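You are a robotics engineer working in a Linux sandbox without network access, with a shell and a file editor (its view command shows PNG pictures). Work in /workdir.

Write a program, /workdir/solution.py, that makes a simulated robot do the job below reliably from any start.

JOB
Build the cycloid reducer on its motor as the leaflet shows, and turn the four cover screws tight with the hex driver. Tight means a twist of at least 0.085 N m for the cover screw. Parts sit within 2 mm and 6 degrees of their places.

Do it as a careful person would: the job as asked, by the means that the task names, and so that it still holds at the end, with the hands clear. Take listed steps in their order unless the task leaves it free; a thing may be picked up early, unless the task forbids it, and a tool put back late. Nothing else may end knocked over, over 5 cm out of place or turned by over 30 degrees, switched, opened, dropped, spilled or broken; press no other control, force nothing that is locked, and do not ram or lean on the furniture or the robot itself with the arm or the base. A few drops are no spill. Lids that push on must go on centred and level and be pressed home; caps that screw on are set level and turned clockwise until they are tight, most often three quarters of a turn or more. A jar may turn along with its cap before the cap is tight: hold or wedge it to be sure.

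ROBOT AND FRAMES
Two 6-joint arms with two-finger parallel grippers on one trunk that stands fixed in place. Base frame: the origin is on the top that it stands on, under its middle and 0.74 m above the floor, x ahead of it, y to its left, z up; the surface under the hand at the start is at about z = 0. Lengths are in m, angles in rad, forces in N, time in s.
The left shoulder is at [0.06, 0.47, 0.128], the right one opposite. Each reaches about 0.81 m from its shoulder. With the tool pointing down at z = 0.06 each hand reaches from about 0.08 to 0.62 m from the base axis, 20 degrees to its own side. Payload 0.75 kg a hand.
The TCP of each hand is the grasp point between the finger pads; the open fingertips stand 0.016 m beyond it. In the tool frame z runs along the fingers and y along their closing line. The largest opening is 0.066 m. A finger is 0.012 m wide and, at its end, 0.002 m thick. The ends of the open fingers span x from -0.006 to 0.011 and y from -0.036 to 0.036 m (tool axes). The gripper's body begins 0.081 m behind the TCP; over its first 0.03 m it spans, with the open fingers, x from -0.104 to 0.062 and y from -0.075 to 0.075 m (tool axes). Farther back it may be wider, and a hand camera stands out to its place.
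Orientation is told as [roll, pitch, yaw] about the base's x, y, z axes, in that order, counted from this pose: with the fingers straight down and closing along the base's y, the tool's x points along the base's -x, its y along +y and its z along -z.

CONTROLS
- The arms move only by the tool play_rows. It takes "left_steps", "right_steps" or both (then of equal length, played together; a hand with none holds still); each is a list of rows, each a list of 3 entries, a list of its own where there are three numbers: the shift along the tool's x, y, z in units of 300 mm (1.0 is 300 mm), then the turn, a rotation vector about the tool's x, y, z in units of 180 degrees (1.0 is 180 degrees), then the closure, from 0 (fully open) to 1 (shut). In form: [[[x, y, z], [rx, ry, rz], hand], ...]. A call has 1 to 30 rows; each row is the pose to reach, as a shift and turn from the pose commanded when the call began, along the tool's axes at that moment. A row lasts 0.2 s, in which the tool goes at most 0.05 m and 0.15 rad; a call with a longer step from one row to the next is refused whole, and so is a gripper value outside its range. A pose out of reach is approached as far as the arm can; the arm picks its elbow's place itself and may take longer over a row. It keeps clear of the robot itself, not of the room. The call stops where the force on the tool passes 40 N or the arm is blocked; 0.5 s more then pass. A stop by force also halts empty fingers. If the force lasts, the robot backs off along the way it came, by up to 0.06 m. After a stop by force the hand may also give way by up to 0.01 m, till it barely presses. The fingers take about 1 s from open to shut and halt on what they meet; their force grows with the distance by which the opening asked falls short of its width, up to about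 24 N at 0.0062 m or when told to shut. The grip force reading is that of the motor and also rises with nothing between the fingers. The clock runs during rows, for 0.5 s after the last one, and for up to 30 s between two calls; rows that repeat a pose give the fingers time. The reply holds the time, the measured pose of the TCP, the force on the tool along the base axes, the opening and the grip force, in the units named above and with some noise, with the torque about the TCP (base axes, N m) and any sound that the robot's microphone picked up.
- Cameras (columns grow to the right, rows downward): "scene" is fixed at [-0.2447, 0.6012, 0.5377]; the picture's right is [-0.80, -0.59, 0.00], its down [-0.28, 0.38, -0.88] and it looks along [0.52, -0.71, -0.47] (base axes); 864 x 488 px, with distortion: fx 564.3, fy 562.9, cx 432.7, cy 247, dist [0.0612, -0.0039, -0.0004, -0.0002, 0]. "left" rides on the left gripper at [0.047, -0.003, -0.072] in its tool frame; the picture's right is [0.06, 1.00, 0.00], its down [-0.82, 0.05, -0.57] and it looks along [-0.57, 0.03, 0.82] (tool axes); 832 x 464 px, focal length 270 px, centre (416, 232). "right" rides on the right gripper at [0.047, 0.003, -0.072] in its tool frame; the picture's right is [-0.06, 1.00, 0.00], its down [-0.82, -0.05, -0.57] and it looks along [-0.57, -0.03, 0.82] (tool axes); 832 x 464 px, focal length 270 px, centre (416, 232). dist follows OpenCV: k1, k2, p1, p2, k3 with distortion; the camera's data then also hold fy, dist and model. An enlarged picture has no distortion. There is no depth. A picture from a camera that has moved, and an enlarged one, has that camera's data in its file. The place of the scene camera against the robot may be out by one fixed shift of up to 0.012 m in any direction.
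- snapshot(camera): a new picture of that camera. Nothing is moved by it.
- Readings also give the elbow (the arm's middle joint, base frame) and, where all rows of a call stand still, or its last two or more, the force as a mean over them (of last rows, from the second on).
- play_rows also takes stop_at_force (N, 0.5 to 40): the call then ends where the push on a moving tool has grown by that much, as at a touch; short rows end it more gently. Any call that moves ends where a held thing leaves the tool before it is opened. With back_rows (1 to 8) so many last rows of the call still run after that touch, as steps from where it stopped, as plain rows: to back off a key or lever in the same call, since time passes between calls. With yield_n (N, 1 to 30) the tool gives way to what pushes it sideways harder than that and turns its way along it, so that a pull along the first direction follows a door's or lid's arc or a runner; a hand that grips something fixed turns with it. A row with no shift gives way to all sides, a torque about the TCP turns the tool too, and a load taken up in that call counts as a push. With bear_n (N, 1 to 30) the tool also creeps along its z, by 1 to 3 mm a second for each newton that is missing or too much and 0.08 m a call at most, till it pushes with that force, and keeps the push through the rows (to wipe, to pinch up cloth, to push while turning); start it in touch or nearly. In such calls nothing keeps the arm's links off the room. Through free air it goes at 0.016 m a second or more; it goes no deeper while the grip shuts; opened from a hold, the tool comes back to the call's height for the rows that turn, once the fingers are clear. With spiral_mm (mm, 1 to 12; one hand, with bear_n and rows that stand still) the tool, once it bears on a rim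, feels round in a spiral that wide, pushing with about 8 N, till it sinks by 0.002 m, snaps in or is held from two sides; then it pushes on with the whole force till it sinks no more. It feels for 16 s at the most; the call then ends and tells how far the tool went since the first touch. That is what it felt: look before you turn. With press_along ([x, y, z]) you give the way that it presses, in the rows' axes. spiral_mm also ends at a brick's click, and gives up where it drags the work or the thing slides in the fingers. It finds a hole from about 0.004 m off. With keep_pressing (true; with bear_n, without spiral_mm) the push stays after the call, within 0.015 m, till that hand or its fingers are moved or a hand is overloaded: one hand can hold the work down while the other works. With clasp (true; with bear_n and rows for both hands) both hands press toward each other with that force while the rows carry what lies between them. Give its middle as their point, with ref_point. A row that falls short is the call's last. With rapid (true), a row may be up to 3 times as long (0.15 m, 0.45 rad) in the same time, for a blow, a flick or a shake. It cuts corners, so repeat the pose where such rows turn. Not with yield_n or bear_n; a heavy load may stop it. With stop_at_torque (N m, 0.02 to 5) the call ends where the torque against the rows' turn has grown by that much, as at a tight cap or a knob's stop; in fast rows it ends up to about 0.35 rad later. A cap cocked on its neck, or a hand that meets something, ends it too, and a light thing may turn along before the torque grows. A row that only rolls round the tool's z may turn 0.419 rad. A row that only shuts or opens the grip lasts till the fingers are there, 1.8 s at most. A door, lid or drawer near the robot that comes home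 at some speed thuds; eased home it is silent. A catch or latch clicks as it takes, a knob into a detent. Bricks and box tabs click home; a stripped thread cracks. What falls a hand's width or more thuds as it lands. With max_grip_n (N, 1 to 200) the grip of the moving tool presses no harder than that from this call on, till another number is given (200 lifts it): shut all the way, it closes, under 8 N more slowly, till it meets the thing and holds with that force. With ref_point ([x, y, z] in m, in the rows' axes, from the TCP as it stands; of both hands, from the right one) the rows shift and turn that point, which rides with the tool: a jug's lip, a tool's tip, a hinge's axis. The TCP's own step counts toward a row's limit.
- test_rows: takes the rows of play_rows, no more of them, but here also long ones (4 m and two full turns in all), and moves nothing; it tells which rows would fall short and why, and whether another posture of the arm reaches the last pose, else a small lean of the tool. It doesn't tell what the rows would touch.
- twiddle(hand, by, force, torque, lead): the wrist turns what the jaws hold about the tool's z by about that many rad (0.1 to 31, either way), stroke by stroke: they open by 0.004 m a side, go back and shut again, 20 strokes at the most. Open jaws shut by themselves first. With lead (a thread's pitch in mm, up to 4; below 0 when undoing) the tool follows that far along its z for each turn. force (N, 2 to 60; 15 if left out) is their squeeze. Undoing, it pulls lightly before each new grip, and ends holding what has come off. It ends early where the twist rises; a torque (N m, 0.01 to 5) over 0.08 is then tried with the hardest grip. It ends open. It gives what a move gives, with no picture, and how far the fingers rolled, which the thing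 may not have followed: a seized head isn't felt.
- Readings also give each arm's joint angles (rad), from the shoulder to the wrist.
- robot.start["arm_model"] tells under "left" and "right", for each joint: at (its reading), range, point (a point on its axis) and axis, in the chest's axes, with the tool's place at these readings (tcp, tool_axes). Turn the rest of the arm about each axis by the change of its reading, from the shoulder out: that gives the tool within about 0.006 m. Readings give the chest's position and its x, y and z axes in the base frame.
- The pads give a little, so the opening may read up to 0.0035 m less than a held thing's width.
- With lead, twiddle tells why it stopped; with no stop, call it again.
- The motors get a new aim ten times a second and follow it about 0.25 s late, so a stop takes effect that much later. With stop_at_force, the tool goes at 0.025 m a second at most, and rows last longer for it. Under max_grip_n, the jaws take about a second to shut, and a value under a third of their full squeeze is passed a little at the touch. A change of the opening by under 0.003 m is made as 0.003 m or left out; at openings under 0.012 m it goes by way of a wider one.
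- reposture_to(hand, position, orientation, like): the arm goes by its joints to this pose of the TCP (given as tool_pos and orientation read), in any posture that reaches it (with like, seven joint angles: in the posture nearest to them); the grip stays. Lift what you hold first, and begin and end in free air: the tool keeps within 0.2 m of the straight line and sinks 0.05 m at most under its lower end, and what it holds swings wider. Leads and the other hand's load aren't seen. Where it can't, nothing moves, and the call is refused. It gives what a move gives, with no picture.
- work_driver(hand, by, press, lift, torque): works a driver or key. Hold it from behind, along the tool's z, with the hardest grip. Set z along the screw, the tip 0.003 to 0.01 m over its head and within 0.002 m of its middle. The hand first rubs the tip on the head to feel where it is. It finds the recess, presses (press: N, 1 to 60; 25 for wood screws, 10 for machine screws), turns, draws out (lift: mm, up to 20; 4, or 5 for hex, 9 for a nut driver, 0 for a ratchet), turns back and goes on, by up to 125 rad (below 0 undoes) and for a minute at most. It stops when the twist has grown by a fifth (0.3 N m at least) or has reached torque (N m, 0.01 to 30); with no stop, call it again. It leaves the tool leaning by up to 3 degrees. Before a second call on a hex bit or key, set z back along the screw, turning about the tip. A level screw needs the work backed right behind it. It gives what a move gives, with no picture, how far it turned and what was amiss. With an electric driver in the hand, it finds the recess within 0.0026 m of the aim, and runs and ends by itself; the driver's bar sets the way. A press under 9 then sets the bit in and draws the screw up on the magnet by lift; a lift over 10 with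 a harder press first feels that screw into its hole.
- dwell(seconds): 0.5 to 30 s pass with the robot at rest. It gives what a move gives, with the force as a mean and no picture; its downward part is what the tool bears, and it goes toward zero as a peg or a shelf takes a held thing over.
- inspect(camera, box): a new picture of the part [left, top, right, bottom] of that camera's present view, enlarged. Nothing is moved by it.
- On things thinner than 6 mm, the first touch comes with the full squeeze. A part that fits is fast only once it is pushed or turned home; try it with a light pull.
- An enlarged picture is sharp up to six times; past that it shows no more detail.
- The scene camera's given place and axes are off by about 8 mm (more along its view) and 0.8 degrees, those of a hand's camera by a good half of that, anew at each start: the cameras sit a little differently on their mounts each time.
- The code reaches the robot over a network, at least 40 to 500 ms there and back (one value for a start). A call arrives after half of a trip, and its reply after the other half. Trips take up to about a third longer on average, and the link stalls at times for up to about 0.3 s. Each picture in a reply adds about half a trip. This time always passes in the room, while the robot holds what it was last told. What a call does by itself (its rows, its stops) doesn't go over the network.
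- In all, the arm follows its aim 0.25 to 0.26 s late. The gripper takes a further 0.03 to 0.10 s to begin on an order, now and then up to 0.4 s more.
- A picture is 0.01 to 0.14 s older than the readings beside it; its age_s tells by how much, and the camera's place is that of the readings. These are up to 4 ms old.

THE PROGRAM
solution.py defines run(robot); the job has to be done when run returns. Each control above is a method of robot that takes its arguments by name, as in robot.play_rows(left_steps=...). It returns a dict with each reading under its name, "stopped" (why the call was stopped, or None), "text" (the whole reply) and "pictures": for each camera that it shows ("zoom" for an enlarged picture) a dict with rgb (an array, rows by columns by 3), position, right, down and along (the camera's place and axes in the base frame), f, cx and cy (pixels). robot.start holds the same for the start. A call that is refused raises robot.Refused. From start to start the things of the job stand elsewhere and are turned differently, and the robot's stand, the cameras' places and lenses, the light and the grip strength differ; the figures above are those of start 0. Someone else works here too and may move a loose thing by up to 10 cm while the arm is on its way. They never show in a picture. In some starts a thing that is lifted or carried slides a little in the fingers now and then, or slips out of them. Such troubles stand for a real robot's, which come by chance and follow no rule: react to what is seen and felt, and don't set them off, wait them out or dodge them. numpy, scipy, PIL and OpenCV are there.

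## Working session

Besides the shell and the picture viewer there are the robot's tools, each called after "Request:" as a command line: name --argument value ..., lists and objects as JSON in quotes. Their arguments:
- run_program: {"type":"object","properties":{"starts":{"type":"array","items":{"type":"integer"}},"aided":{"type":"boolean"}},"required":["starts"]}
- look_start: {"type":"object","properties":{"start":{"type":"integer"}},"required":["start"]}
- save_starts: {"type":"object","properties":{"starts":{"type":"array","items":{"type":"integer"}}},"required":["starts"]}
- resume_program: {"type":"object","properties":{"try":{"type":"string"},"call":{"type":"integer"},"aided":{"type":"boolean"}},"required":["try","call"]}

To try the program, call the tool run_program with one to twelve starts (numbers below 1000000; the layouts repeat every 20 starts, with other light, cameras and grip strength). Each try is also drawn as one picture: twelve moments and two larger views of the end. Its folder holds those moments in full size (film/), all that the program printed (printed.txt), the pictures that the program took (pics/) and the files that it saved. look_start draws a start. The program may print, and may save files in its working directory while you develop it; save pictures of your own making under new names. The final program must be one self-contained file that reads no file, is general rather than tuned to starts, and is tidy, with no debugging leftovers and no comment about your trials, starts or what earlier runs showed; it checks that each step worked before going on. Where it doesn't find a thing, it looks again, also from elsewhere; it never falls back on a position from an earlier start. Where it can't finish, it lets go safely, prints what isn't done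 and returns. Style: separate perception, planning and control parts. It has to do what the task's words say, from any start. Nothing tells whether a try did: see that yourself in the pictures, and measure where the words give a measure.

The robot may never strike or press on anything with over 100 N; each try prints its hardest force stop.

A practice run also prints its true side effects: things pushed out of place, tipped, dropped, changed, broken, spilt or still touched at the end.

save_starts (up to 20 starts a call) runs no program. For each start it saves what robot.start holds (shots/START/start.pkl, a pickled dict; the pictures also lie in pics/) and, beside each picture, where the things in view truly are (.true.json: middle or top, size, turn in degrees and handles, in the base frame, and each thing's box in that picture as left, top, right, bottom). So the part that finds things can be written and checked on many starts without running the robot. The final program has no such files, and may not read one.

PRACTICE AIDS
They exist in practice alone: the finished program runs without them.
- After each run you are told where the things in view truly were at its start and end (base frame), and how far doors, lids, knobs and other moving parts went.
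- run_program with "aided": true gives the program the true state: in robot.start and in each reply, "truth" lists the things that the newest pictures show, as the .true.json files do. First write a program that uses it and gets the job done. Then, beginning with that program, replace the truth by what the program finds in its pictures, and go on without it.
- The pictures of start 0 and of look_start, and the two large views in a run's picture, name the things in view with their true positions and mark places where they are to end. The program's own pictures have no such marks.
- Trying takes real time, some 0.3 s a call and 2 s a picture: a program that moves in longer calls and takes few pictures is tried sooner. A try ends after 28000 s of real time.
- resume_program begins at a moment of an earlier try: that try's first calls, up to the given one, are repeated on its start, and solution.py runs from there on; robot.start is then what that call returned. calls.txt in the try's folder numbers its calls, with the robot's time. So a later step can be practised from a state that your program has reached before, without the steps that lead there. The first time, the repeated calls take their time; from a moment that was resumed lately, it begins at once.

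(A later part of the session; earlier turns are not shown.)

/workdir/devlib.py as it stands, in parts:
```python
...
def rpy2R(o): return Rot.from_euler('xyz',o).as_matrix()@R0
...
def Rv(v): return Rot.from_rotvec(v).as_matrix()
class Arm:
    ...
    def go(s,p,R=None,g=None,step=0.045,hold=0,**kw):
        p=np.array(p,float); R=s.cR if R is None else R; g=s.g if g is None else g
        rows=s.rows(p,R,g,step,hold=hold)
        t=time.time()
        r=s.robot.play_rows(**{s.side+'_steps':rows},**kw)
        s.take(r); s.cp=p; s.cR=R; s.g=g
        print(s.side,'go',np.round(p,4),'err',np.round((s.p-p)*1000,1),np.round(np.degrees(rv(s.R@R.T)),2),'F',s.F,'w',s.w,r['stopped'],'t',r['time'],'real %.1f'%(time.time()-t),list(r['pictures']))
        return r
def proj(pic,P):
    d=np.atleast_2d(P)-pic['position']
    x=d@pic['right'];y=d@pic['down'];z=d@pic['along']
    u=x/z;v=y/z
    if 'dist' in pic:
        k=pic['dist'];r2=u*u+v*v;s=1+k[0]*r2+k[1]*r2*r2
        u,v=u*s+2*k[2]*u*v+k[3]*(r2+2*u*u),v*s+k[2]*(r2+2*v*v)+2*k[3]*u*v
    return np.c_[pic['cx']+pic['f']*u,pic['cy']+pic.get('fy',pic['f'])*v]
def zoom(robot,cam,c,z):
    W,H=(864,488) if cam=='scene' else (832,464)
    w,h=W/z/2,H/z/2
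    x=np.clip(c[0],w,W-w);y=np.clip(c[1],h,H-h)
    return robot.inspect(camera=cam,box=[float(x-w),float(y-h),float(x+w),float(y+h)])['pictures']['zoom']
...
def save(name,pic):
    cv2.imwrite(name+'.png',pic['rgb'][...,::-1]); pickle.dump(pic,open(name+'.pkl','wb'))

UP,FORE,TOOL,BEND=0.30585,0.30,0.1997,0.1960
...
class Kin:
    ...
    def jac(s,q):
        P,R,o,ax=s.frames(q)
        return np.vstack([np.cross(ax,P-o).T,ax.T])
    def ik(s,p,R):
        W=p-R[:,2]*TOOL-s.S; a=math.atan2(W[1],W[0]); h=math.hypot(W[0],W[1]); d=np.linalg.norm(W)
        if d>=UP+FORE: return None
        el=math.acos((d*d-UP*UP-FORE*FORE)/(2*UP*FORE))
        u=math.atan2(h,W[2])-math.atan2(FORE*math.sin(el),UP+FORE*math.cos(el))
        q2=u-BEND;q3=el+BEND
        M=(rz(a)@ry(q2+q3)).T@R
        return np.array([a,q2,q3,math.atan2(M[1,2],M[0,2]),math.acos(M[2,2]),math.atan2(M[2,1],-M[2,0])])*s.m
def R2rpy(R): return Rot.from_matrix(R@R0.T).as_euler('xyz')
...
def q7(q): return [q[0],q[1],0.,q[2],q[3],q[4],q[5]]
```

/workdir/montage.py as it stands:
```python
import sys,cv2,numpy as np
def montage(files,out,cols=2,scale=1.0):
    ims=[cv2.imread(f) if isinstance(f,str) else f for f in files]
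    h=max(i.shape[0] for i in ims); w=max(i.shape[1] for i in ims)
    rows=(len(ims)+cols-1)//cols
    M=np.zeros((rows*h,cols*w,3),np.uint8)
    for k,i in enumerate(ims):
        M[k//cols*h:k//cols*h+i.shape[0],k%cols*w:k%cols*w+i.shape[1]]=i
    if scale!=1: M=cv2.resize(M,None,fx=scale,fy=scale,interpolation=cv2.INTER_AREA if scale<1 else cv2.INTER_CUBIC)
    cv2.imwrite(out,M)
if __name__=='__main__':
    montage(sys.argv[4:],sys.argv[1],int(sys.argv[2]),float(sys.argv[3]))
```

```bash
cd /workdir; ls runs; d=$(ls -d runs/* | tail -1); head -12 $d/printed.txt | cut -c1-200; cat > an1.py <<'E'
from devlib import *
import sys
np.set_printoptions(linewidth=200,suppress=True)
log=pickle.load(open(sys.argv[1]+'/log.pkl','rb'))
for side,qc,r in log[int(sys.argv[2]):int(sys.argv[3])]:
    K=Kin(side); q=K.ik(np.array(r[side+'_tool_pos']),rpy2R(r[side+'_orientation']))
    tau=K.jac(q).T@np.r_[r[side+'_force'],r[side+'_torque']]
    print(np.round((qc-log[int(sys.argv[2])][1])*1000).astype(int),np.round((qc-q)*1000,1),np.round(tau,2))
E
python3 an1.py $d 0 67
```

```text
002_start1
003_start1
004_start1
005_start1
005_start25
time: 1.3
left_tool_pos: [0.2771, 0.0623, 0.2133]
left_orientation: [0.017, 0.007, -0.007]
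left_force: [-5.5, 8.2, -3.3]
left_torque: [0.22, 0.08, -0.01]
left_grip_width: 0.066
left_gripper_force: 0.0
left go [0.28 0.06 0.16] err [-0.3  1.  -3.1] [ 0.69  0.23 -0.12] F [ 0.  -2.1  3.6] w 0.066 None t 2.2 real 0.4 []
left go [0.2786 0.059  0.1593] err [ 1.1  2.1 -3.8] [ 0.59 -0.02 -0.14] F [ 0.5 -1.5  2.1] w 0.066 None t 3.0 real 0.3 []
left go [0.2772 0.058  0.1587] err [ 1.   2.2 -5.2] [ 0.61  0.19 -0.16] F [-3.   5.1 -0.7] w 0.066 None t 3.7 real 0.3 []
left go [0.2757 0.057  0.158 ] err [ 1.   3.3 -6.4] [0.68 0.46 0.22] F [-5.2  9.2 -1. ] w 0.066 None t 4.5 real 0.3 []
left go [0.2743 0.056  0.1574] err [ 0.3  3.  -6.7] [ 0.92  0.26 -0.15] F [-5.8  9.7 -2.7] w 0.066 None t 5.2 real 0.3 []
[0 0 0 0 0 0] [-0.5 -6.4 -0.4  2.2 -5.6  1.4] [ 0.46 -1.49 -1.36  0.14 -0.23  0.  ]
[ 2  4 -4  4  4  4] [ 2.  -2.9 -8.3  5.3  2.3  3.9] [ 0.14 -0.79 -0.84 -0.05 -0.17 -0.01]
[ 4  8 -8  8  8  8] [  3.3  -4.4 -10.6   2.2   4.    5.9] [ 0.16  0.05  1.43 -0.03  1.05 -0.04]
[  6  12 -12  12  12  12] [  5.8  -3.5 -16.2  -1.4   5.5   2.2] [ 0.15 -0.03  2.48 -0.01  1.86 -0.01]
[  8  16 -16  16  16  16] [  2.1  -5.1 -14.6   3.5   3.2   4.5] [ 0.34  0.83  3.22  0.13  2.07 -0.04]
[ 10  20 -20  20  20  20] [  2.8  -8.2 -11.5   0.8   0.6   5.9] [-0.07  0.72  2.85 -0.17  1.85 -0.03]
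[ 12  24 -24  24  24  24] [  2.7  -7.5 -10.6   5.3   1.4  -1.2] [-0.3   1.03  2.97 -0.23  1.74 -0.02]
[ 14  28 -28  28  28  28] [  4.8  -3.9 -13.9   1.2   5.4   2.5] [-0.02  0.32  1.96 -0.17  1.44 -0.03]
[ 16  32 -32  32  32  32] [  2.7  -6.8 -13.7   5.4   4.8   1.5] [-0.17  0.78  2.93 -0.16  1.83 -0.  ]
[ 18  36 -36  36  36  36] [  4.   -2.5 -17.8   1.3   8.9   6.5] [-0.19  0.54  2.24 -0.16  1.55  0.02]
[ 20  40 -40  40  40  40] [  2.   -6.4 -12.5   5.9   1.1   4.6] [-0.16  0.24  2.88 -0.17  2.11 -0.03]
[ 18  36 -36  36  36  36] [  0.  -10.3  -8.    1.9  -3.5   0.6] [ 0.06  0.84  3.04 -0.09  1.91 -0.  ]
[ 16  32 -32  32  32  32] [ -0.6 -15.1  -4.2  -3.2   0.5  -0. ] [ 0.35 -1.15 -2.    0.15 -0.9   0.03]
[ 14  28 -28  28  28  28] [ -2.2 -19.6  -0.1  -1.4  -5.9  -4. ] [-0.18  0.2   0.73  0.04  0.35  0.02]
[ 12  24 -24  24  24  24] [ -4.5 -23.4   2.5  -0.9  -6.4  -8.8] [-0.18 -0.32 -1.9   0.06 -1.25  0.02]
[ 10  20 -20  20  20  20] [ -4.8 -26.6   4.4   0.1  -7.   -2.5] [-0.03 -0.83 -2.08  0.11 -1.15  0.01]
[  8  16 -16  16  16  16] [ -4.4 -30.5  -3.5   0.7   0.7  -3.3] [-0.2   0.18 -2.87  0.04 -2.31  0.01]
[  6  12 -12  12  12  12] [ -1.9 -33.9  -2.2  -3.1  -1.3  -2.8] [ 0.05 -0.18 -3.03  0.16 -2.4   0.05]
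[ 4  8 -8  8  8  8] [ -3.1 -30.5  -4.7  -5.2  -0.8  -4.3] [ 0.09 -0.02 -2.87  0.1  -2.21 -0.02]
[ 2  4 -4  4  4  4] [ -0.9 -33.4  -2.5  -5.5  -2.4  -4.6] [ 0.05  0.23 -1.44  0.1  -1.4   0.01]
[0 0 0 0 0 0] [ -2.4 -33.8  -0.2  -6.1  -3.2   0.6] [-0.06 -0.1  -3.25  0.05 -2.45 -0.02]
[-2 -4  4 -4 -4 -4] [ -0.2 -28.7  -7.1   0.5   4.7  -0.6] [-0.22  0.1  -2.41 -0.01 -1.95  0.02]
[-4 -8  8 -8 -8 -8] [ -2.1 -32.8  -2.6  -3.5   0.3  -4.4] [-0.07  0.23 -2.16  0.03 -2.02  0.02]
[ -6 -12  12 -12 -12 -12] [ -0.4 -36.7   2.5  -4.7  -5.8  -5.1] [ 0.21  0.39 -2.06  0.13 -2.01 -0.01]
[ -8 -16  16 -16 -16 -16] [ -1.2 -32.6   0.7  -5.7  -2.4   1.7] [ 0.1  -0.2  -3.34  0.11 -2.46  0.06]
[-10 -20  20 -20 -20 -20] [ -1.3 -36.8   4.5  -6.9  -6.8  -0.7] [ 0.22 -0.25 -3.21  0.17 -2.45  0.05]
[-12 -24  24 -24 -24 -24] [ -2.2 -33.1  -1.5  -1.3  -0.8  -2.9] [ 0.38  0.21 -2.72  0.19 -2.32 -0.  ]
[-14 -28  28 -28 -28 -28] [ -2.6 -35.2  -0.1  -3.6  -3.   -5.5] [-0.13  0.48 -2.62  0.02 -2.38  0.01]
[-16 -32  32 -32 -32 -32] [ -3.2 -32.6  -0.8  -5.6  -1.9   0.6] [-0.22 -0.24 -3.42 -0.03 -2.47  0.02]
[-18 -36  36 -36 -36 -36] [ -2.3 -33.7  -1.2  -0.3  -2.3  -0.7] [ 0.42 -0.23 -3.3   0.21 -2.43  0.02]
[-20 -40  40 -40 -40 -40] [ -2.6 -37.    3.3  -3.4  -7.1  -4.2] [ 0.4   0.41 -2.54  0.18 -2.27 -0.02]
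[-18 -36  36 -36 -36 -36] [  0.2 -32.1  -2.2  -1.1  -3.3  -0.2] [ 0.14 -0.05 -3.44  0.09 -2.59  0.  ]
[-16 -32  32 -32 -32 -32] [  1.1 -27.5  -6.8   2.9   0.6   2.8] [-0.07  0.17 -2.19 -0.16 -1.84 -0.02]
[-14 -28  28 -28 -28 -28] [  0.4 -23.3  -8.2   6.2  -3.6  -3.7] [ 0.57  1.14  0.3   0.16 -0.3  -0.02]
[-12 -24  24 -24 -24 -24] [  2.6 -19.8  -6.2  -1.5  -4.8   2.1] [ 0.01  1.62  2.31 -0.07  0.88 -0.04]
[-10 -20  20 -20 -20 -20] [  2.7 -16.   -8.5   2.4  -2.3   4.2] [0.17 0.45 0.99 0.03 0.6  0.01]
[ -8 -16  16 -16 -16 -16] [  1.  -10.6 -14.4   6.4   2.    4.5] [ 0.45 -0.08  0.47  0.1   0.47 -0.02]
[ -6 -12  12 -12 -12 -12] [  2.6  -6.5 -12.7   2.7  -0.7   0.1] [ 0.1   0.46  2.59 -0.07  1.7  -0.07]
[-4 -8  8 -8 -8 -8] [  2.2  -4.  -14.6   5.7   4.5   1.8] [-0.09  0.49  3.19 -0.1   2.2  -0.03]
[-2 -4  4 -4 -4 -4] [  3.3  -7.  -10.2   2.4  -2.7   3.7] [-0.01  0.58  2.88 -0.13  1.91 -0.04]
[0 0 0 0 0 0] [  2.5  -2.4 -14.4   6.4   0.9   6.9] [-0.54  0.37  2.   -0.31  1.42  0.01]
[  1  27 -21  27 -11  -5] [  2.6  -2.2 -20.3   3.6   0.9   1.7] [-0.02  1.32  3.44 -0.14  2.26  0.01]
[ 20  -5   3 -28  15   2] [  2.8 -34.5   0.9  -8.2   0.4   0.7] [-0.07 -0.1  -3.46  0.   -2.87 -0.01]
[-10  17 -12  -3 -22  -6] [  0.4 -12.5  -9.    1.3  -8.7   0.4] [-0.05  0.48  2.01 -0.09  1.55 -0.02]
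[-18 -14  15 -13  -1  29] [ -2.5 -34.1   1.9  -3.1   1.3   6.2] [ 0.51 -0.31 -3.17  0.29 -2.55 -0.  ]
[ 28  13   2 -13 -20  28] [ -3.7  -5.1 -11.4   0.5  -6.7  -4.7] [ 0.34  0.81  2.97  0.13  2.13 -0.  ]
[  1 -23   7  17   7  25] [ -4.1 -35.8  -4.2   5.3  -0.1  -4.7] [-0.34  1.14 -0.87 -0.25 -1.45  0.  ]
[-28   2  -2 -26   8  21] [  0.3 -12.1 -11.5  -5.4  -2.9  -1.8] [-0.02  0.65  2.11  0.16  1.23  0.05]
[  6 -14  20   1   1  15] [ -0.7 -27.6   2.7   3.7  -9.5  -2.1] [ 0.35 -0.63 -2.97  0.02 -1.92 -0.03]
[-21  19  11  17 -19  18] [ -1.9  -7.3 -11.4   4.1  -5.6   1.3] [-0.14  1.03  3.15 -0.15  2.17  0.02]
[-19 -25  21  22  23  -2] [  2.  -34.8   0.2  -0.8   1.8  -4.4] [-0.09  0.06 -3.15 -0.07 -2.69  0.03]
[-14 -30   9  13  20 -13] [  1.9 -30.2 -14.1  -4.2   2.3  -6.7] [ 0.02  1.7  -0.63  0.18 -1.46  0.06]
[-17   8  18  28 -21  -1] [-1.2 -5.6 -3.5  0.1 -3.6  3.9] [-0.11 -0.82 -0.35 -0.14  0.29 -0.03]
[ 24  -5   5 -29  10  25] [ -0.5 -19.3 -12.4  -6.2  -0.8   2.8] [ 0.1   1.59  2.14  0.14  0.78 -0.01]
[ 20  23  10 -15  16 -17] [-4.9 -0.8 -8.6  5.   5.4 -3.6] [ 0.02 -1.38 -0.95 -0.07  0.09  0.02]
[ 20 -26  20 -20  -7 -11] [ -3.3 -31.4  -9.6  -0.6   2.1   0.7] [ 0.4   0.19 -3.18  0.08 -2.49 -0.  ]
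[ 11 -19  -6 -30 -14  -5] [ -3.8 -24.2 -19.9  -1.7   1.3   1. ] [ 0.12  1.73  1.29  0.16  0.23 -0.  ]
[-24   8  -7  14   9  -4] [ -0.4  -2.2 -14.2   1.9   9.9   1.3] [ 0.34 -0.38  1.26  0.05  1.07 -0.04]
[ 22   8  19  -9   3 -18] [ 0.1 -7.2 -1.8 -6.3 -0.2 -0.2] [-0.15 -0.81 -0.08 -0.    0.23 -0.  ]
[ 30 -15 -15 -26 -15  16] [  4.2 -30.6 -16.4  -4.4  -3.4   2. ] [-0.03  2.03  0.99  0.05 -0.07 -0.01]
[ 12 -22  -7  -5  10  -3] [ -4.2 -33.2  -7.6   6.9   3.4  -5.7] [ 0.34  0.63 -1.7   0.06 -1.85  0.04]
[ 12 -22  -7  -5  10  -3] [ -3.8 -30.9  -6.8   6.    2.1  -5.3] [ 0.62  0.5  -1.83  0.19 -1.89  0.01]
[ 12 -22  -7  -5  10  -3] [ -3.5 -28.9  -7.3   5.1   2.3  -4.9] [ 0.51  0.76 -1.11  0.2  -1.42  0.02]
[ 12 -22  -7  -5  10  -3] [ -2.9 -27.5  -7.1   4.6   1.6  -4.2] [-0.09  0.91 -0.85 -0.12 -1.27 -0.01]
[ 12 -22  -7  -5  10  -3] [ -2.8 -27.   -6.2   4.6   0.2  -4.1] [-0.09  0.66 -1.01 -0.1  -1.21  0.01]
[ 12 -22  -7  -5  10  -3] [ -2.7 -24.9  -7.8   4.5   2.   -4. ] [-0.05  0.64 -1.2  -0.07 -1.33  0.06]
[ 12 -22  -7  -5  10  -3] [ -2.7 -24.7  -6.4   4.5   0.4  -4. ] [ 0.3   0.15 -1.04  0.08 -0.98  0.01]
```

```bash
cd /workdir
cat > solution.py <<'E'
import sys,os
sys.path.insert(0,'/workdir')
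from devlib import *
def run(robot):
    L=Arm(robot,'left'); K=Kin('left')
    def goto(p,R):
        q=K.ik(p,R)
        if q is None: print('no ik',p); return False
        try: r=robot.reposture_to(hand='left',position=list(p),orientation=list(R2rpy(R)),like=q7(q))
        except robot.Refused as e: print(e); return False
        robot.dwell(seconds=2); return True
    def fix(s):
        s=dict(s);E=Rv(np.radians([-2.2,0.7,3.2]))
        for k in('right','down','along'): s[k]=E@s[k]
        s['position']=s['position']+[-0.003,-0.006,-0.002]; return s
    M=np.array([0.2705,0.0718,0])
    pins=[M+[0.044*np.cos(t),0.044*np.sin(t),0.07] for t in -np.pi/2+np.arange(7)*2*np.pi/7]
    posts=[M+[0.052*a,0.052*b,0.078] for a in(-1,1) for b in(-1,1)]
    for i,(p,yaw,pitch) in enumerate([([0.275,0.075,0.15],-0.8,0),([0.24,0.11,0.135],-0.8,0),([0.20,0.12,0.13],-0.6,-0.2),([0.27,0.15,0.13],-1.57,-0.3),([0.19,0.075,0.125],0,-0.3),([0.18,0.17,0.10],-0.8,-0.6),([0.27,0.10,0.14],-1.57,-0.1),([0.25,0.075,0.14],0,-0.1)]):
        if not goto(np.array(p),rpy2R([0,pitch,yaw])): continue
        s=robot.snapshot(camera='left')['pictures']['left']; save('v%d_full'%i,s); s=fix(s)
        save('v%d_mid'%i,zoom(robot,'left',proj(s,M+[0,0,0.07])[0],2))
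        save('v%d_shaft'%i,zoom(robot,'left',proj(s,M+[0,0,0.072])[0],6))
        for n,F in(('pin',pins),('post',posts)):
            uv=proj(s,np.array(F)); c=np.abs(uv[:,0]-416)+0.3*uv[:,1]+1000*(uv[:,1]<20)
            for j in np.argsort(c)[:2]: save('v%d_%s%d'%(i,n,j),zoom(robot,'left',uv[j],6))
E
```

```text
(no output)
```

Request:
run_program --starts '[1]'

```text
start 1: the program ran to its end; ended at 41 s after 72 calls; force stops 0; side effects: none; picture: runs/006_start1/film.png
truly, at the start (base frame, m): ring roller middle [0.106, 0.341, 0.008], turned -65.0 degrees; ring roller middle [0.3, 0.196, 0.008], turned 143.0 degrees; ring roller middle [0.121, 0.119, 0.008], turned 72.0 degrees; ring roller middle [0.175, 0.146, 0.008], turned -127.0 degrees; ring roller middle [0.389, 0.178, 0.008], turned 81.0 degrees; ring roller middle [0.285, -0.041, 0.008], turned -165.0 degrees; ring roller middle [0.39, 0.3, 0.008], turned 36.0 degrees; eccentric cam middle [0.129, 0.072, 0.009], turned 150.0 degrees; cycloid disc middle [0.037, 0.204, 0.009], turned -173.0 degrees; output flange middle [0.221, 0.356, 0.025], turned 56.0 degrees; output bearing middle [0.353, -0.18, 0.006], turned 85.0 degrees; reducer cover middle [0.37, -0.313, 0.01], turned -113.0 degrees; cover screw middle [0.093, -0.04, 0.004], turned -166.0 degrees; cover screw middle [0.196, -0.077, 0.004], turned -14.0 degrees; cover screw middle [0.171, -0.219, 0.004], turned -72.0 degrees; cover screw middle [0.378, 0.037, 0.004], turned 63.0 degrees
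truly, at the end (base frame, m): ring roller middle [0.106, 0.341, 0.008], turned -65.0 degrees; ring roller middle [0.121, 0.119, 0.008], turned 72.0 degrees; ring roller middle [0.175, 0.146, 0.008], turned -127.0 degrees; ring roller middle [0.389, 0.178, 0.008], turned 81.0 degrees; ring roller middle [0.285, -0.041, 0.008], turned -165.0 degrees; ring roller middle [0.39, 0.3, 0.008], turned 36.0 degrees; eccentric cam middle [0.129, 0.072, 0.009], turned 150.0 degrees; cycloid disc middle [0.037, 0.204, 0.009], turned -173.0 degrees; output flange middle [0.221, 0.356, 0.025], turned 56.0 degrees; output bearing middle [0.353, -0.18, 0.006], turned 85.0 degrees; reducer cover middle [0.37, -0.313, 0.01], turned -113.0 degrees; cover screw middle [0.093, -0.04, 0.004], turned -166.0 degrees; cover screw middle [0.196, -0.077, 0.004], turned -14.0 degrees; cover screw middle [0.171, -0.219, 0.004], turned -72.0 degrees; cover screw middle [0.378, 0.037, 0.004], turned 63.0 degrees; stubby hex driver middle [0.235, -0.155, 0.067], turned -90.0 degrees
```

```bash
cd /workdir; d=$(ls -d runs/* | tail -1); echo $d; cat $d/printed.txt; ls $d/*.png | xargs -n1 basename | tr '\n' ' '; python3 montage.py v/a.png 2 1 $d/v{1,3,4,5}_shaft.png $d/v5_post*.png $d/v5_pin*.png
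```

```text
runs/006_start1
film.png v0_full.png v0_mid.png v0_pin4.png v0_pin5.png v0_post0.png v0_post2.png v0_shaft.png v1_full.png v1_mid.png v1_pin1.png v1_pin4.png v1_post1.png v1_post2.png v1_shaft.png v2_full.png v2_mid.png v2_pin1.png v2_pin5.png v2_post1.png v2_post2.png v2_shaft.png v3_full.png v3_mid.png v3_pin3.png v3_pin4.png v3_post1.png v3_post2.png v3_shaft.png v4_full.png v4_mid.png v4_pin2.png v4_pin5.png v4_post1.png v4_post3.png v4_shaft.png v5_full.png v5_mid.png v5_pin1.png v5_pin4.png v5_post1.png v5_post2.png v5_shaft.png v6_full.png v6_mid.png v6_pin0.png v6_pin4.png v6_post1.png v6_post2.png v6_shaft.png v7_full.png v7_mid.png v7_pin2.png v7_pin5.png v7_post0.png v7_post3.png v7_shaft.png 
```

View /workdir/v/a.png

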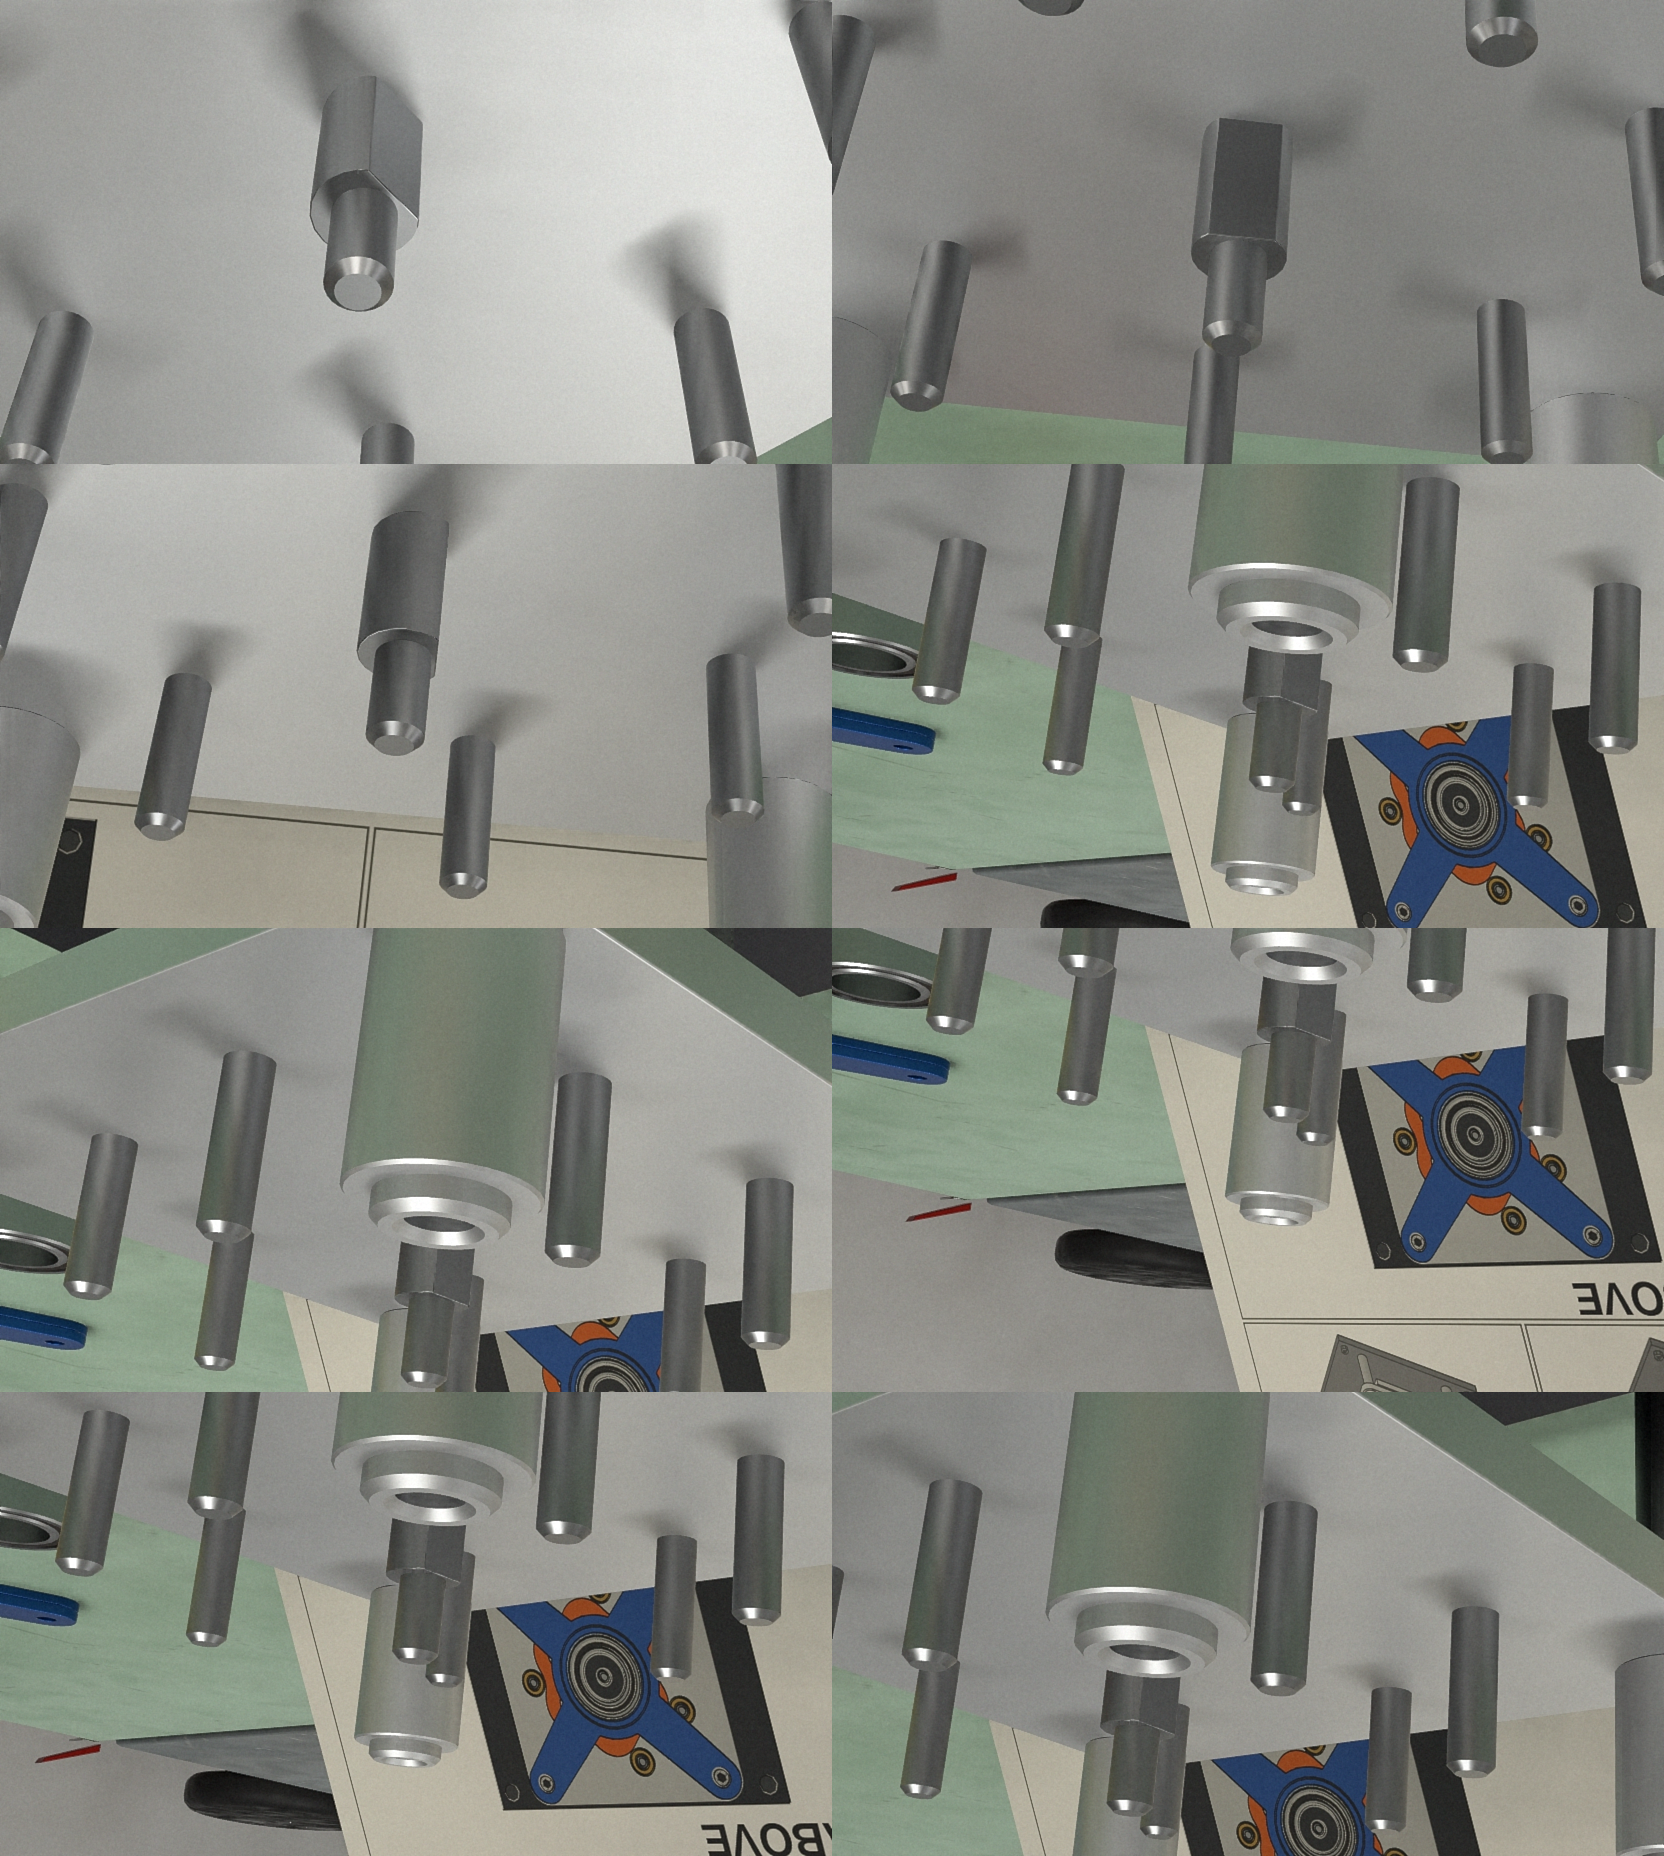

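```bash
cd /workdir; cat > geo.py <<'E'
"""dev: parametric edge fit for measuring geometry"""
import numpy as np,cv2,pickle,math
from scipy.optimize import least_squares
from devlib import Rv,rv,rz
def campose(p): return np.array([p['right'],p['down'],p['along']]).T, np.array(p['position'])
def orth(R): u,_,v=np.linalg.svd(R); return u@v
def project(p,R,c,P):
    d=(P-c)@R
    return np.c_[p['cx']+p['f']*d[:,0]/d[:,2],p['cy']+p['f']*d[:,1]/d[:,2]]
def circle(x,y,r,z,n=36,a0=0,a1=2*np.pi):
    t=a0+(np.arange(n)+.5)*(a1-a0)/n
    return np.c_[x+r*np.cos(t),y+r*np.sin(t),np.full(n,z)],np.c_[-np.sin(t),np.cos(t),np.zeros(n)]
def sil(x,y,r,z0,z1,c,n=8):
    d=c[:2]-[x,y]; a=math.atan2(d[1],d[0]); b=math.acos(min(1,r/np.linalg.norm(d)))
    z=z0+(z1-z0)*(np.arange(n)+.5)/n
    P=np.vstack([np.c_[np.full(n,x+r*np.cos(a+s*b)),np.full(n,y+r*np.sin(a+s*b)),z] for s in(-1,1)])
    return P,np.tile([0,0,1.],(2*n,1))
def line(a,b,n=20):
    a=np.array(a,float);b=np.array(b,float);t=((np.arange(n)+.5)/n)[:,None]
    return a+(b-a)*t,np.tile((b-a)/np.linalg.norm(b-a),(n,1))
def hidden(P,c,cyl,m=0.00005):
    h=np.zeros(len(P),bool);D=c-P
    dz=np.where(np.abs(D[:,2])<1e-9,1e-9,D[:,2])
    for x,y,r,z0,z1 in cyl:
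        ta=(z0+m-P[:,2])/dz;tb=(z1-m-P[:,2])/dz
        t0=np.maximum(np.minimum(ta,tb),0);t1=np.minimum(np.maximum(ta,tb),1)
        o=P[:,:2]-[x,y];t=np.clip(-(o*D[:,:2]).sum(1)/(D[:,:2]**2).sum(1),t0,t1)
        h|=(t1>t0)&(np.linalg.norm(o+t[:,None]*D[:,:2],axis=1)<r-m)
    return h
def search(img,uv,nrm,rng,along=3,smooth=1.0):
    k=np.arange(-int(rng+3),int(rng+3)+1,1.0); tg=np.c_[-nrm[:,1],nrm[:,0]]
    prof=0
    for s in range(-along,along+1):
        X=uv[:,None,:]+k[None,:,None]*nrm[:,None,:]+s*tg[:,None,:]-0.5
        prof=prof+cv2.remap(img,X[...,0].astype(np.float32),X[...,1].astype(np.float32),cv2.INTER_LINEAR,borderMode=cv2.BORDER_REPLICATE)
    prof/=2*along+1
    from scipy.ndimage import gaussian_filter1d
    g=np.linalg.norm(gaussian_filter1d(prof,smooth,axis=1,order=1),axis=2)
    pk=np.zeros_like(g);pk[:,1:-1]=np.where((g[:,1:-1]>=g[:,:-2])&(g[:,1:-1]>g[:,2:]),g[:,1:-1],0)
    sc=np.sqrt(pk)*np.exp(-0.5*(k/(0.7*rng))**2)*(np.abs(k)<=rng)*(pk>2.0)
    i=np.clip(sc.argmax(1),1,len(k)-2);r=np.arange(len(i))
    a,b,c=g[r,i-1],g[r,i],g[r,i+1]
    return k[i]+np.clip(0.5*(a-c)/np.minimum(a-2*b+c,-1e-6),-1,1),np.where(sc.max(1)>0,b,0)
def fit(views,poses,model,par,free,ranges,prior=None,verbose=True,free_pose=True):
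    """views: list of (pic,pose index); poses: list of (R,c) camera in the object frame; model(par,c)->(dict name->(P,T)),cyl; ranges in mm"""
    par=dict(par);poses=list(poses)
    for rng in ranges:
        M=[]
        for p,i in views:
            R,c=poses[i];E,cyl=model(par,c)
            P=np.vstack([e[0] for e in E.values()]);T=np.vstack([e[1] for e in E.values()])
            nm=np.concatenate([[k.split('#')[0]]*len(e[0]) for k,e in E.items()])
            uv=project(p,R,c,P);t=project(p,R,c,P+1e-4*T)-uv;t/=np.linalg.norm(t,axis=1)[:,None]+1e-12;n=np.c_[-t[:,1],t[:,0]]
            H,W=p['rgb'].shape[:2];z=((P-c)@R)[:,2]
            ok=~hidden(P,c,cyl)&(uv[:,0]>5)&(uv[:,0]<W-5)&(uv[:,1]>5)&(uv[:,1]<H-5)&(z>0)
            if 'mask' in p:
                ii=np.where(ok)[0];ok[ii]&=~p['mask'][uv[ii,1].astype(int),uv[ii,0].astype(int)]
            idx=np.where(ok)[0]
            if not len(idx): M.append(None);continue
            s=p['f']/np.median(z[idx])/1000
            off,g=search(p['rgb'].astype(np.float32),uv[idx],n[idx],max(2,rng*s),smooth=max(0.8,rng*s/8))
            k=g>0;idx=idx[k]
            M.append((idx,uv[idx]+off[k,None]*n[idx],n[idx],1/(s*max(rng/4,0.5/s)),nm[idx],s))
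        def unpack(x):
            q=dict(par)
            for j,k in enumerate(free):q[k]=par[k]+x[j]*1e-3
            ps=[]
            for i,(R,c) in enumerate(poses):
                d=x[len(free)+6*i:len(free)+6*i+6] if free_pose else np.zeros(6);D=Rv(d[3:]*1e-2);piv=np.array([0,0,par.get('piv',0.07)])
                ps.append((D@R,D@(c-piv)+piv+d[:3]*1e-3))
            return q,ps
        def res(x,split=False):
            q,ps=unpack(x);o=[];cache={}
            for (p,i),m in zip(views,M):
                if m is None:continue
                R,c=ps[i]
                if i not in cache: cache[i]=np.vstack([e[0] for e in model(q,c)[0].values()])
                o.append(((project(p,R,c,cache[i][m[0]])-m[1])*m[2]).sum(1)*(m[3] if not split else 1/m[5]))
            if split:return np.concatenate(o)
            return np.concatenate(o+[x*0.05])
        n=len(free)+6*len(poses)*free_pose;x=np.zeros(n)
        r=res(x);J=np.array([(res(np.eye(n)[j]*1e-2)-r)/1e-2 for j in range(n)]).T
        for it in range(10):
            e=r+J@x;w=1/(1+e*e);w[-n:]=1
            x=-np.linalg.solve(J.T@(J*w[:,None]),J.T@(w*r))
        e=res(x,True);par,poses=unpack(x)
    if verbose:
        nm=np.concatenate([m[4] for m in M if m is not None])
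        for k in np.unique(nm): print('  %-10s n=%d med %.3f mad %.3f'%(k,(nm==k).sum(),np.median(e[nm==k]),np.median(np.abs(e[nm==k]))))
        print({k:round(float(par[k])*1000,2) for k in free})
    return par,poses
def draw(p,pose,model,par,col=(255,0,255)):
    R,c=pose;E,cyl=model(par,c);P=np.vstack([e[0] for e in E.values()]);P=P[~hidden(P,c,cyl)]
    im=p['rgb'][...,::-1].copy()
    for u in project(p,R,c,P):
        if np.abs(u).max()<5000: cv2.circle(im,tuple(np.round((u-0.5)*16).astype(int).tolist()),16,col,-1,cv2.LINE_AA,4)
    return im
def dark(p,th=45):
    g=cv2.GaussianBlur(p['rgb'].max(2),(0,0),1.5)<th
    g=cv2.morphologyEx(g.astype(np.uint8),cv2.MORPH_OPEN,np.ones((int(p['f']/12),)*2,np.uint8))
    return cv2.dilate(g,np.ones((11,11),np.uint8))>0
E
cat > g_motor.py <<'E'
from geo import *
import glob
from montage import montage
def motor(g,c):
    E={};cyl=[]
    zp=g['zp']
    for k in range(7):
        t=-np.pi/2+k*2*np.pi/7;x,y=g['R']*np.cos(t),g['R']*np.sin(t)
        E['pinsil#%d'%k]=sil(x,y,g['rp'],zp+.001,g['zt']-.002,c)
        E['pinch#%d'%k]=circle(x,y,g['rp'],g['zt']-g['ch'],20)
        E['pintop#%d'%k]=circle(x,y,g['rpt'],g['zt'],16)
        E['pinfoot#%d'%k]=circle(x,y,g['rp'],zp,20)
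        cyl+=[(x,y,g['rp'],zp,g['zt']-g['ch']),(x,y,g['rpt'],zp,g['zt'])]
    for k,(a,b) in enumerate([(1,1),(1,-1),(-1,1),(-1,-1)]):
        x,y=a*g['a'],b*g['a']
        E['postsil#%d'%k]=sil(x,y,g['rq'],zp+.001,g['zq']-.001,c,12)
        E['posttop#%d'%k]=circle(x,y,g['rq'],g['zq'])
        E['spigch#%d'%k]=circle(x,y,g['rs'],g['zs']-g['chs'])
        E['spigtop#%d'%k]=circle(x,y,g['rst'],g['zs'])
        E['sink#%d'%k]=circle(x,y,g['rk'],g['zs'],24)
        E['hole#%d'%k]=circle(x,y,g['rh'],g['zh'],24)
        cyl+=[(x,y,g['rq'],zp,g['zq']),(x,y,g['rs'],zp,min(g['zs']-g['chs'],g['zh']))]
    w=g['w'];l=0.045
    for k,(a,b) in enumerate([((w,-l),(w,l)),((-w,l),(-w,-l)),((l,w),(-l,w)),((-l,-w),(l,-w))]):
        E['plate#%d'%k]=line([*a,zp],[*b,zp],40)
    E['pilsil']=sil(0,0,g['rpil'],g['zd']+.001,g['zpil']-.002,c)
    E['pilch']=circle(0,0,g['rpil'],g['zpil']-g['ch'],20);E['piltop']=circle(0,0,g['rpt'],g['zpil'],20)
    h=math.sqrt(g['rd']**2-g['fl']**2);a=math.asin(h/g['rd'])
    E['dtop']=circle(0,0,g['rd'],g['zd'],30,np.pi/2+a,2.5*np.pi-a);E['dflat']=line([h,g['fl'],g['zd']],[-h,g['fl'],g['zd']],10)
    cyl+=[(0,0,g['rpil'],zp,g['zpil']-g['ch']),(0,0,g['fl'],zp,g['zd'])]
    return E,cyl
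G=dict(zp=.058,R=.044,rp=.003,zt=.077,ch=.001,rpt=.002,a=.052,rq=.009,zq=.084,rs=.006,zs=.087,chs=.001,rst=.005,rk=.004,rh=.003,zh=.086,w=.062,rpil=.003,zd=.072,zpil=.083,rd=.005,fl=.0035)
if __name__=='__main__':
    d='runs/006_start1/';views=[];poses=[]
    E=Rv(np.radians([-2.2,0.7,3.2]))
    for i in range(8):
        for f in sorted(glob.glob(d+'v%d_*.pkl'%i)):
            p=pickle.load(open(f,'rb'));p['name']=f;p['mask']=dark(p);views.append((p,i))
        R,c=campose(p);poses.append((E@orth(R),c+[-0.003,-0.006,-0.002]-[0.2705,0.0718,0]))
    mids=[v for v in views if 'mid' in v[0]['name']]
    _,poses=fit(mids,poses,motor,G,[],[8,6,5,4,3,2,2,1.5,1,1])
    montage([draw(p,poses[i],motor,G) for p,i in mids],'v/a.png')
    pickle.dump((views,poses),open('v/gm.pkl','wb'))
E
python3 g_motor.py
```

```text
  dflat      n=67 med 0.204 mad 0.250
  dtop       n=141 med -0.039 mad 0.275
  hole       n=471 med 0.048 mad 0.222
  pilch      n=122 med -0.070 mad 0.232
  pilsil     n=109 med -0.005 mad 0.061
  piltop     n=120 med 0.102 mad 0.383
  pinch      n=801 med -0.010 mad 0.263
  pinfoot    n=539 med -0.013 mad 0.126
  pinsil     n=793 med -0.008 mad 0.063
  pintop     n=749 med 0.058 mad 0.313
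  plate      n=734 med -0.246 mad 0.283
  postsil    n=525 med -0.001 mad 0.062
  posttop    n=634 med 0.078 mad 0.291
  sink       n=476 med -0.037 mad 0.220
  spigch     n=723 med -0.154 mad 0.267
  spigtop    n=714 med 0.047 mad 0.278
{}
```

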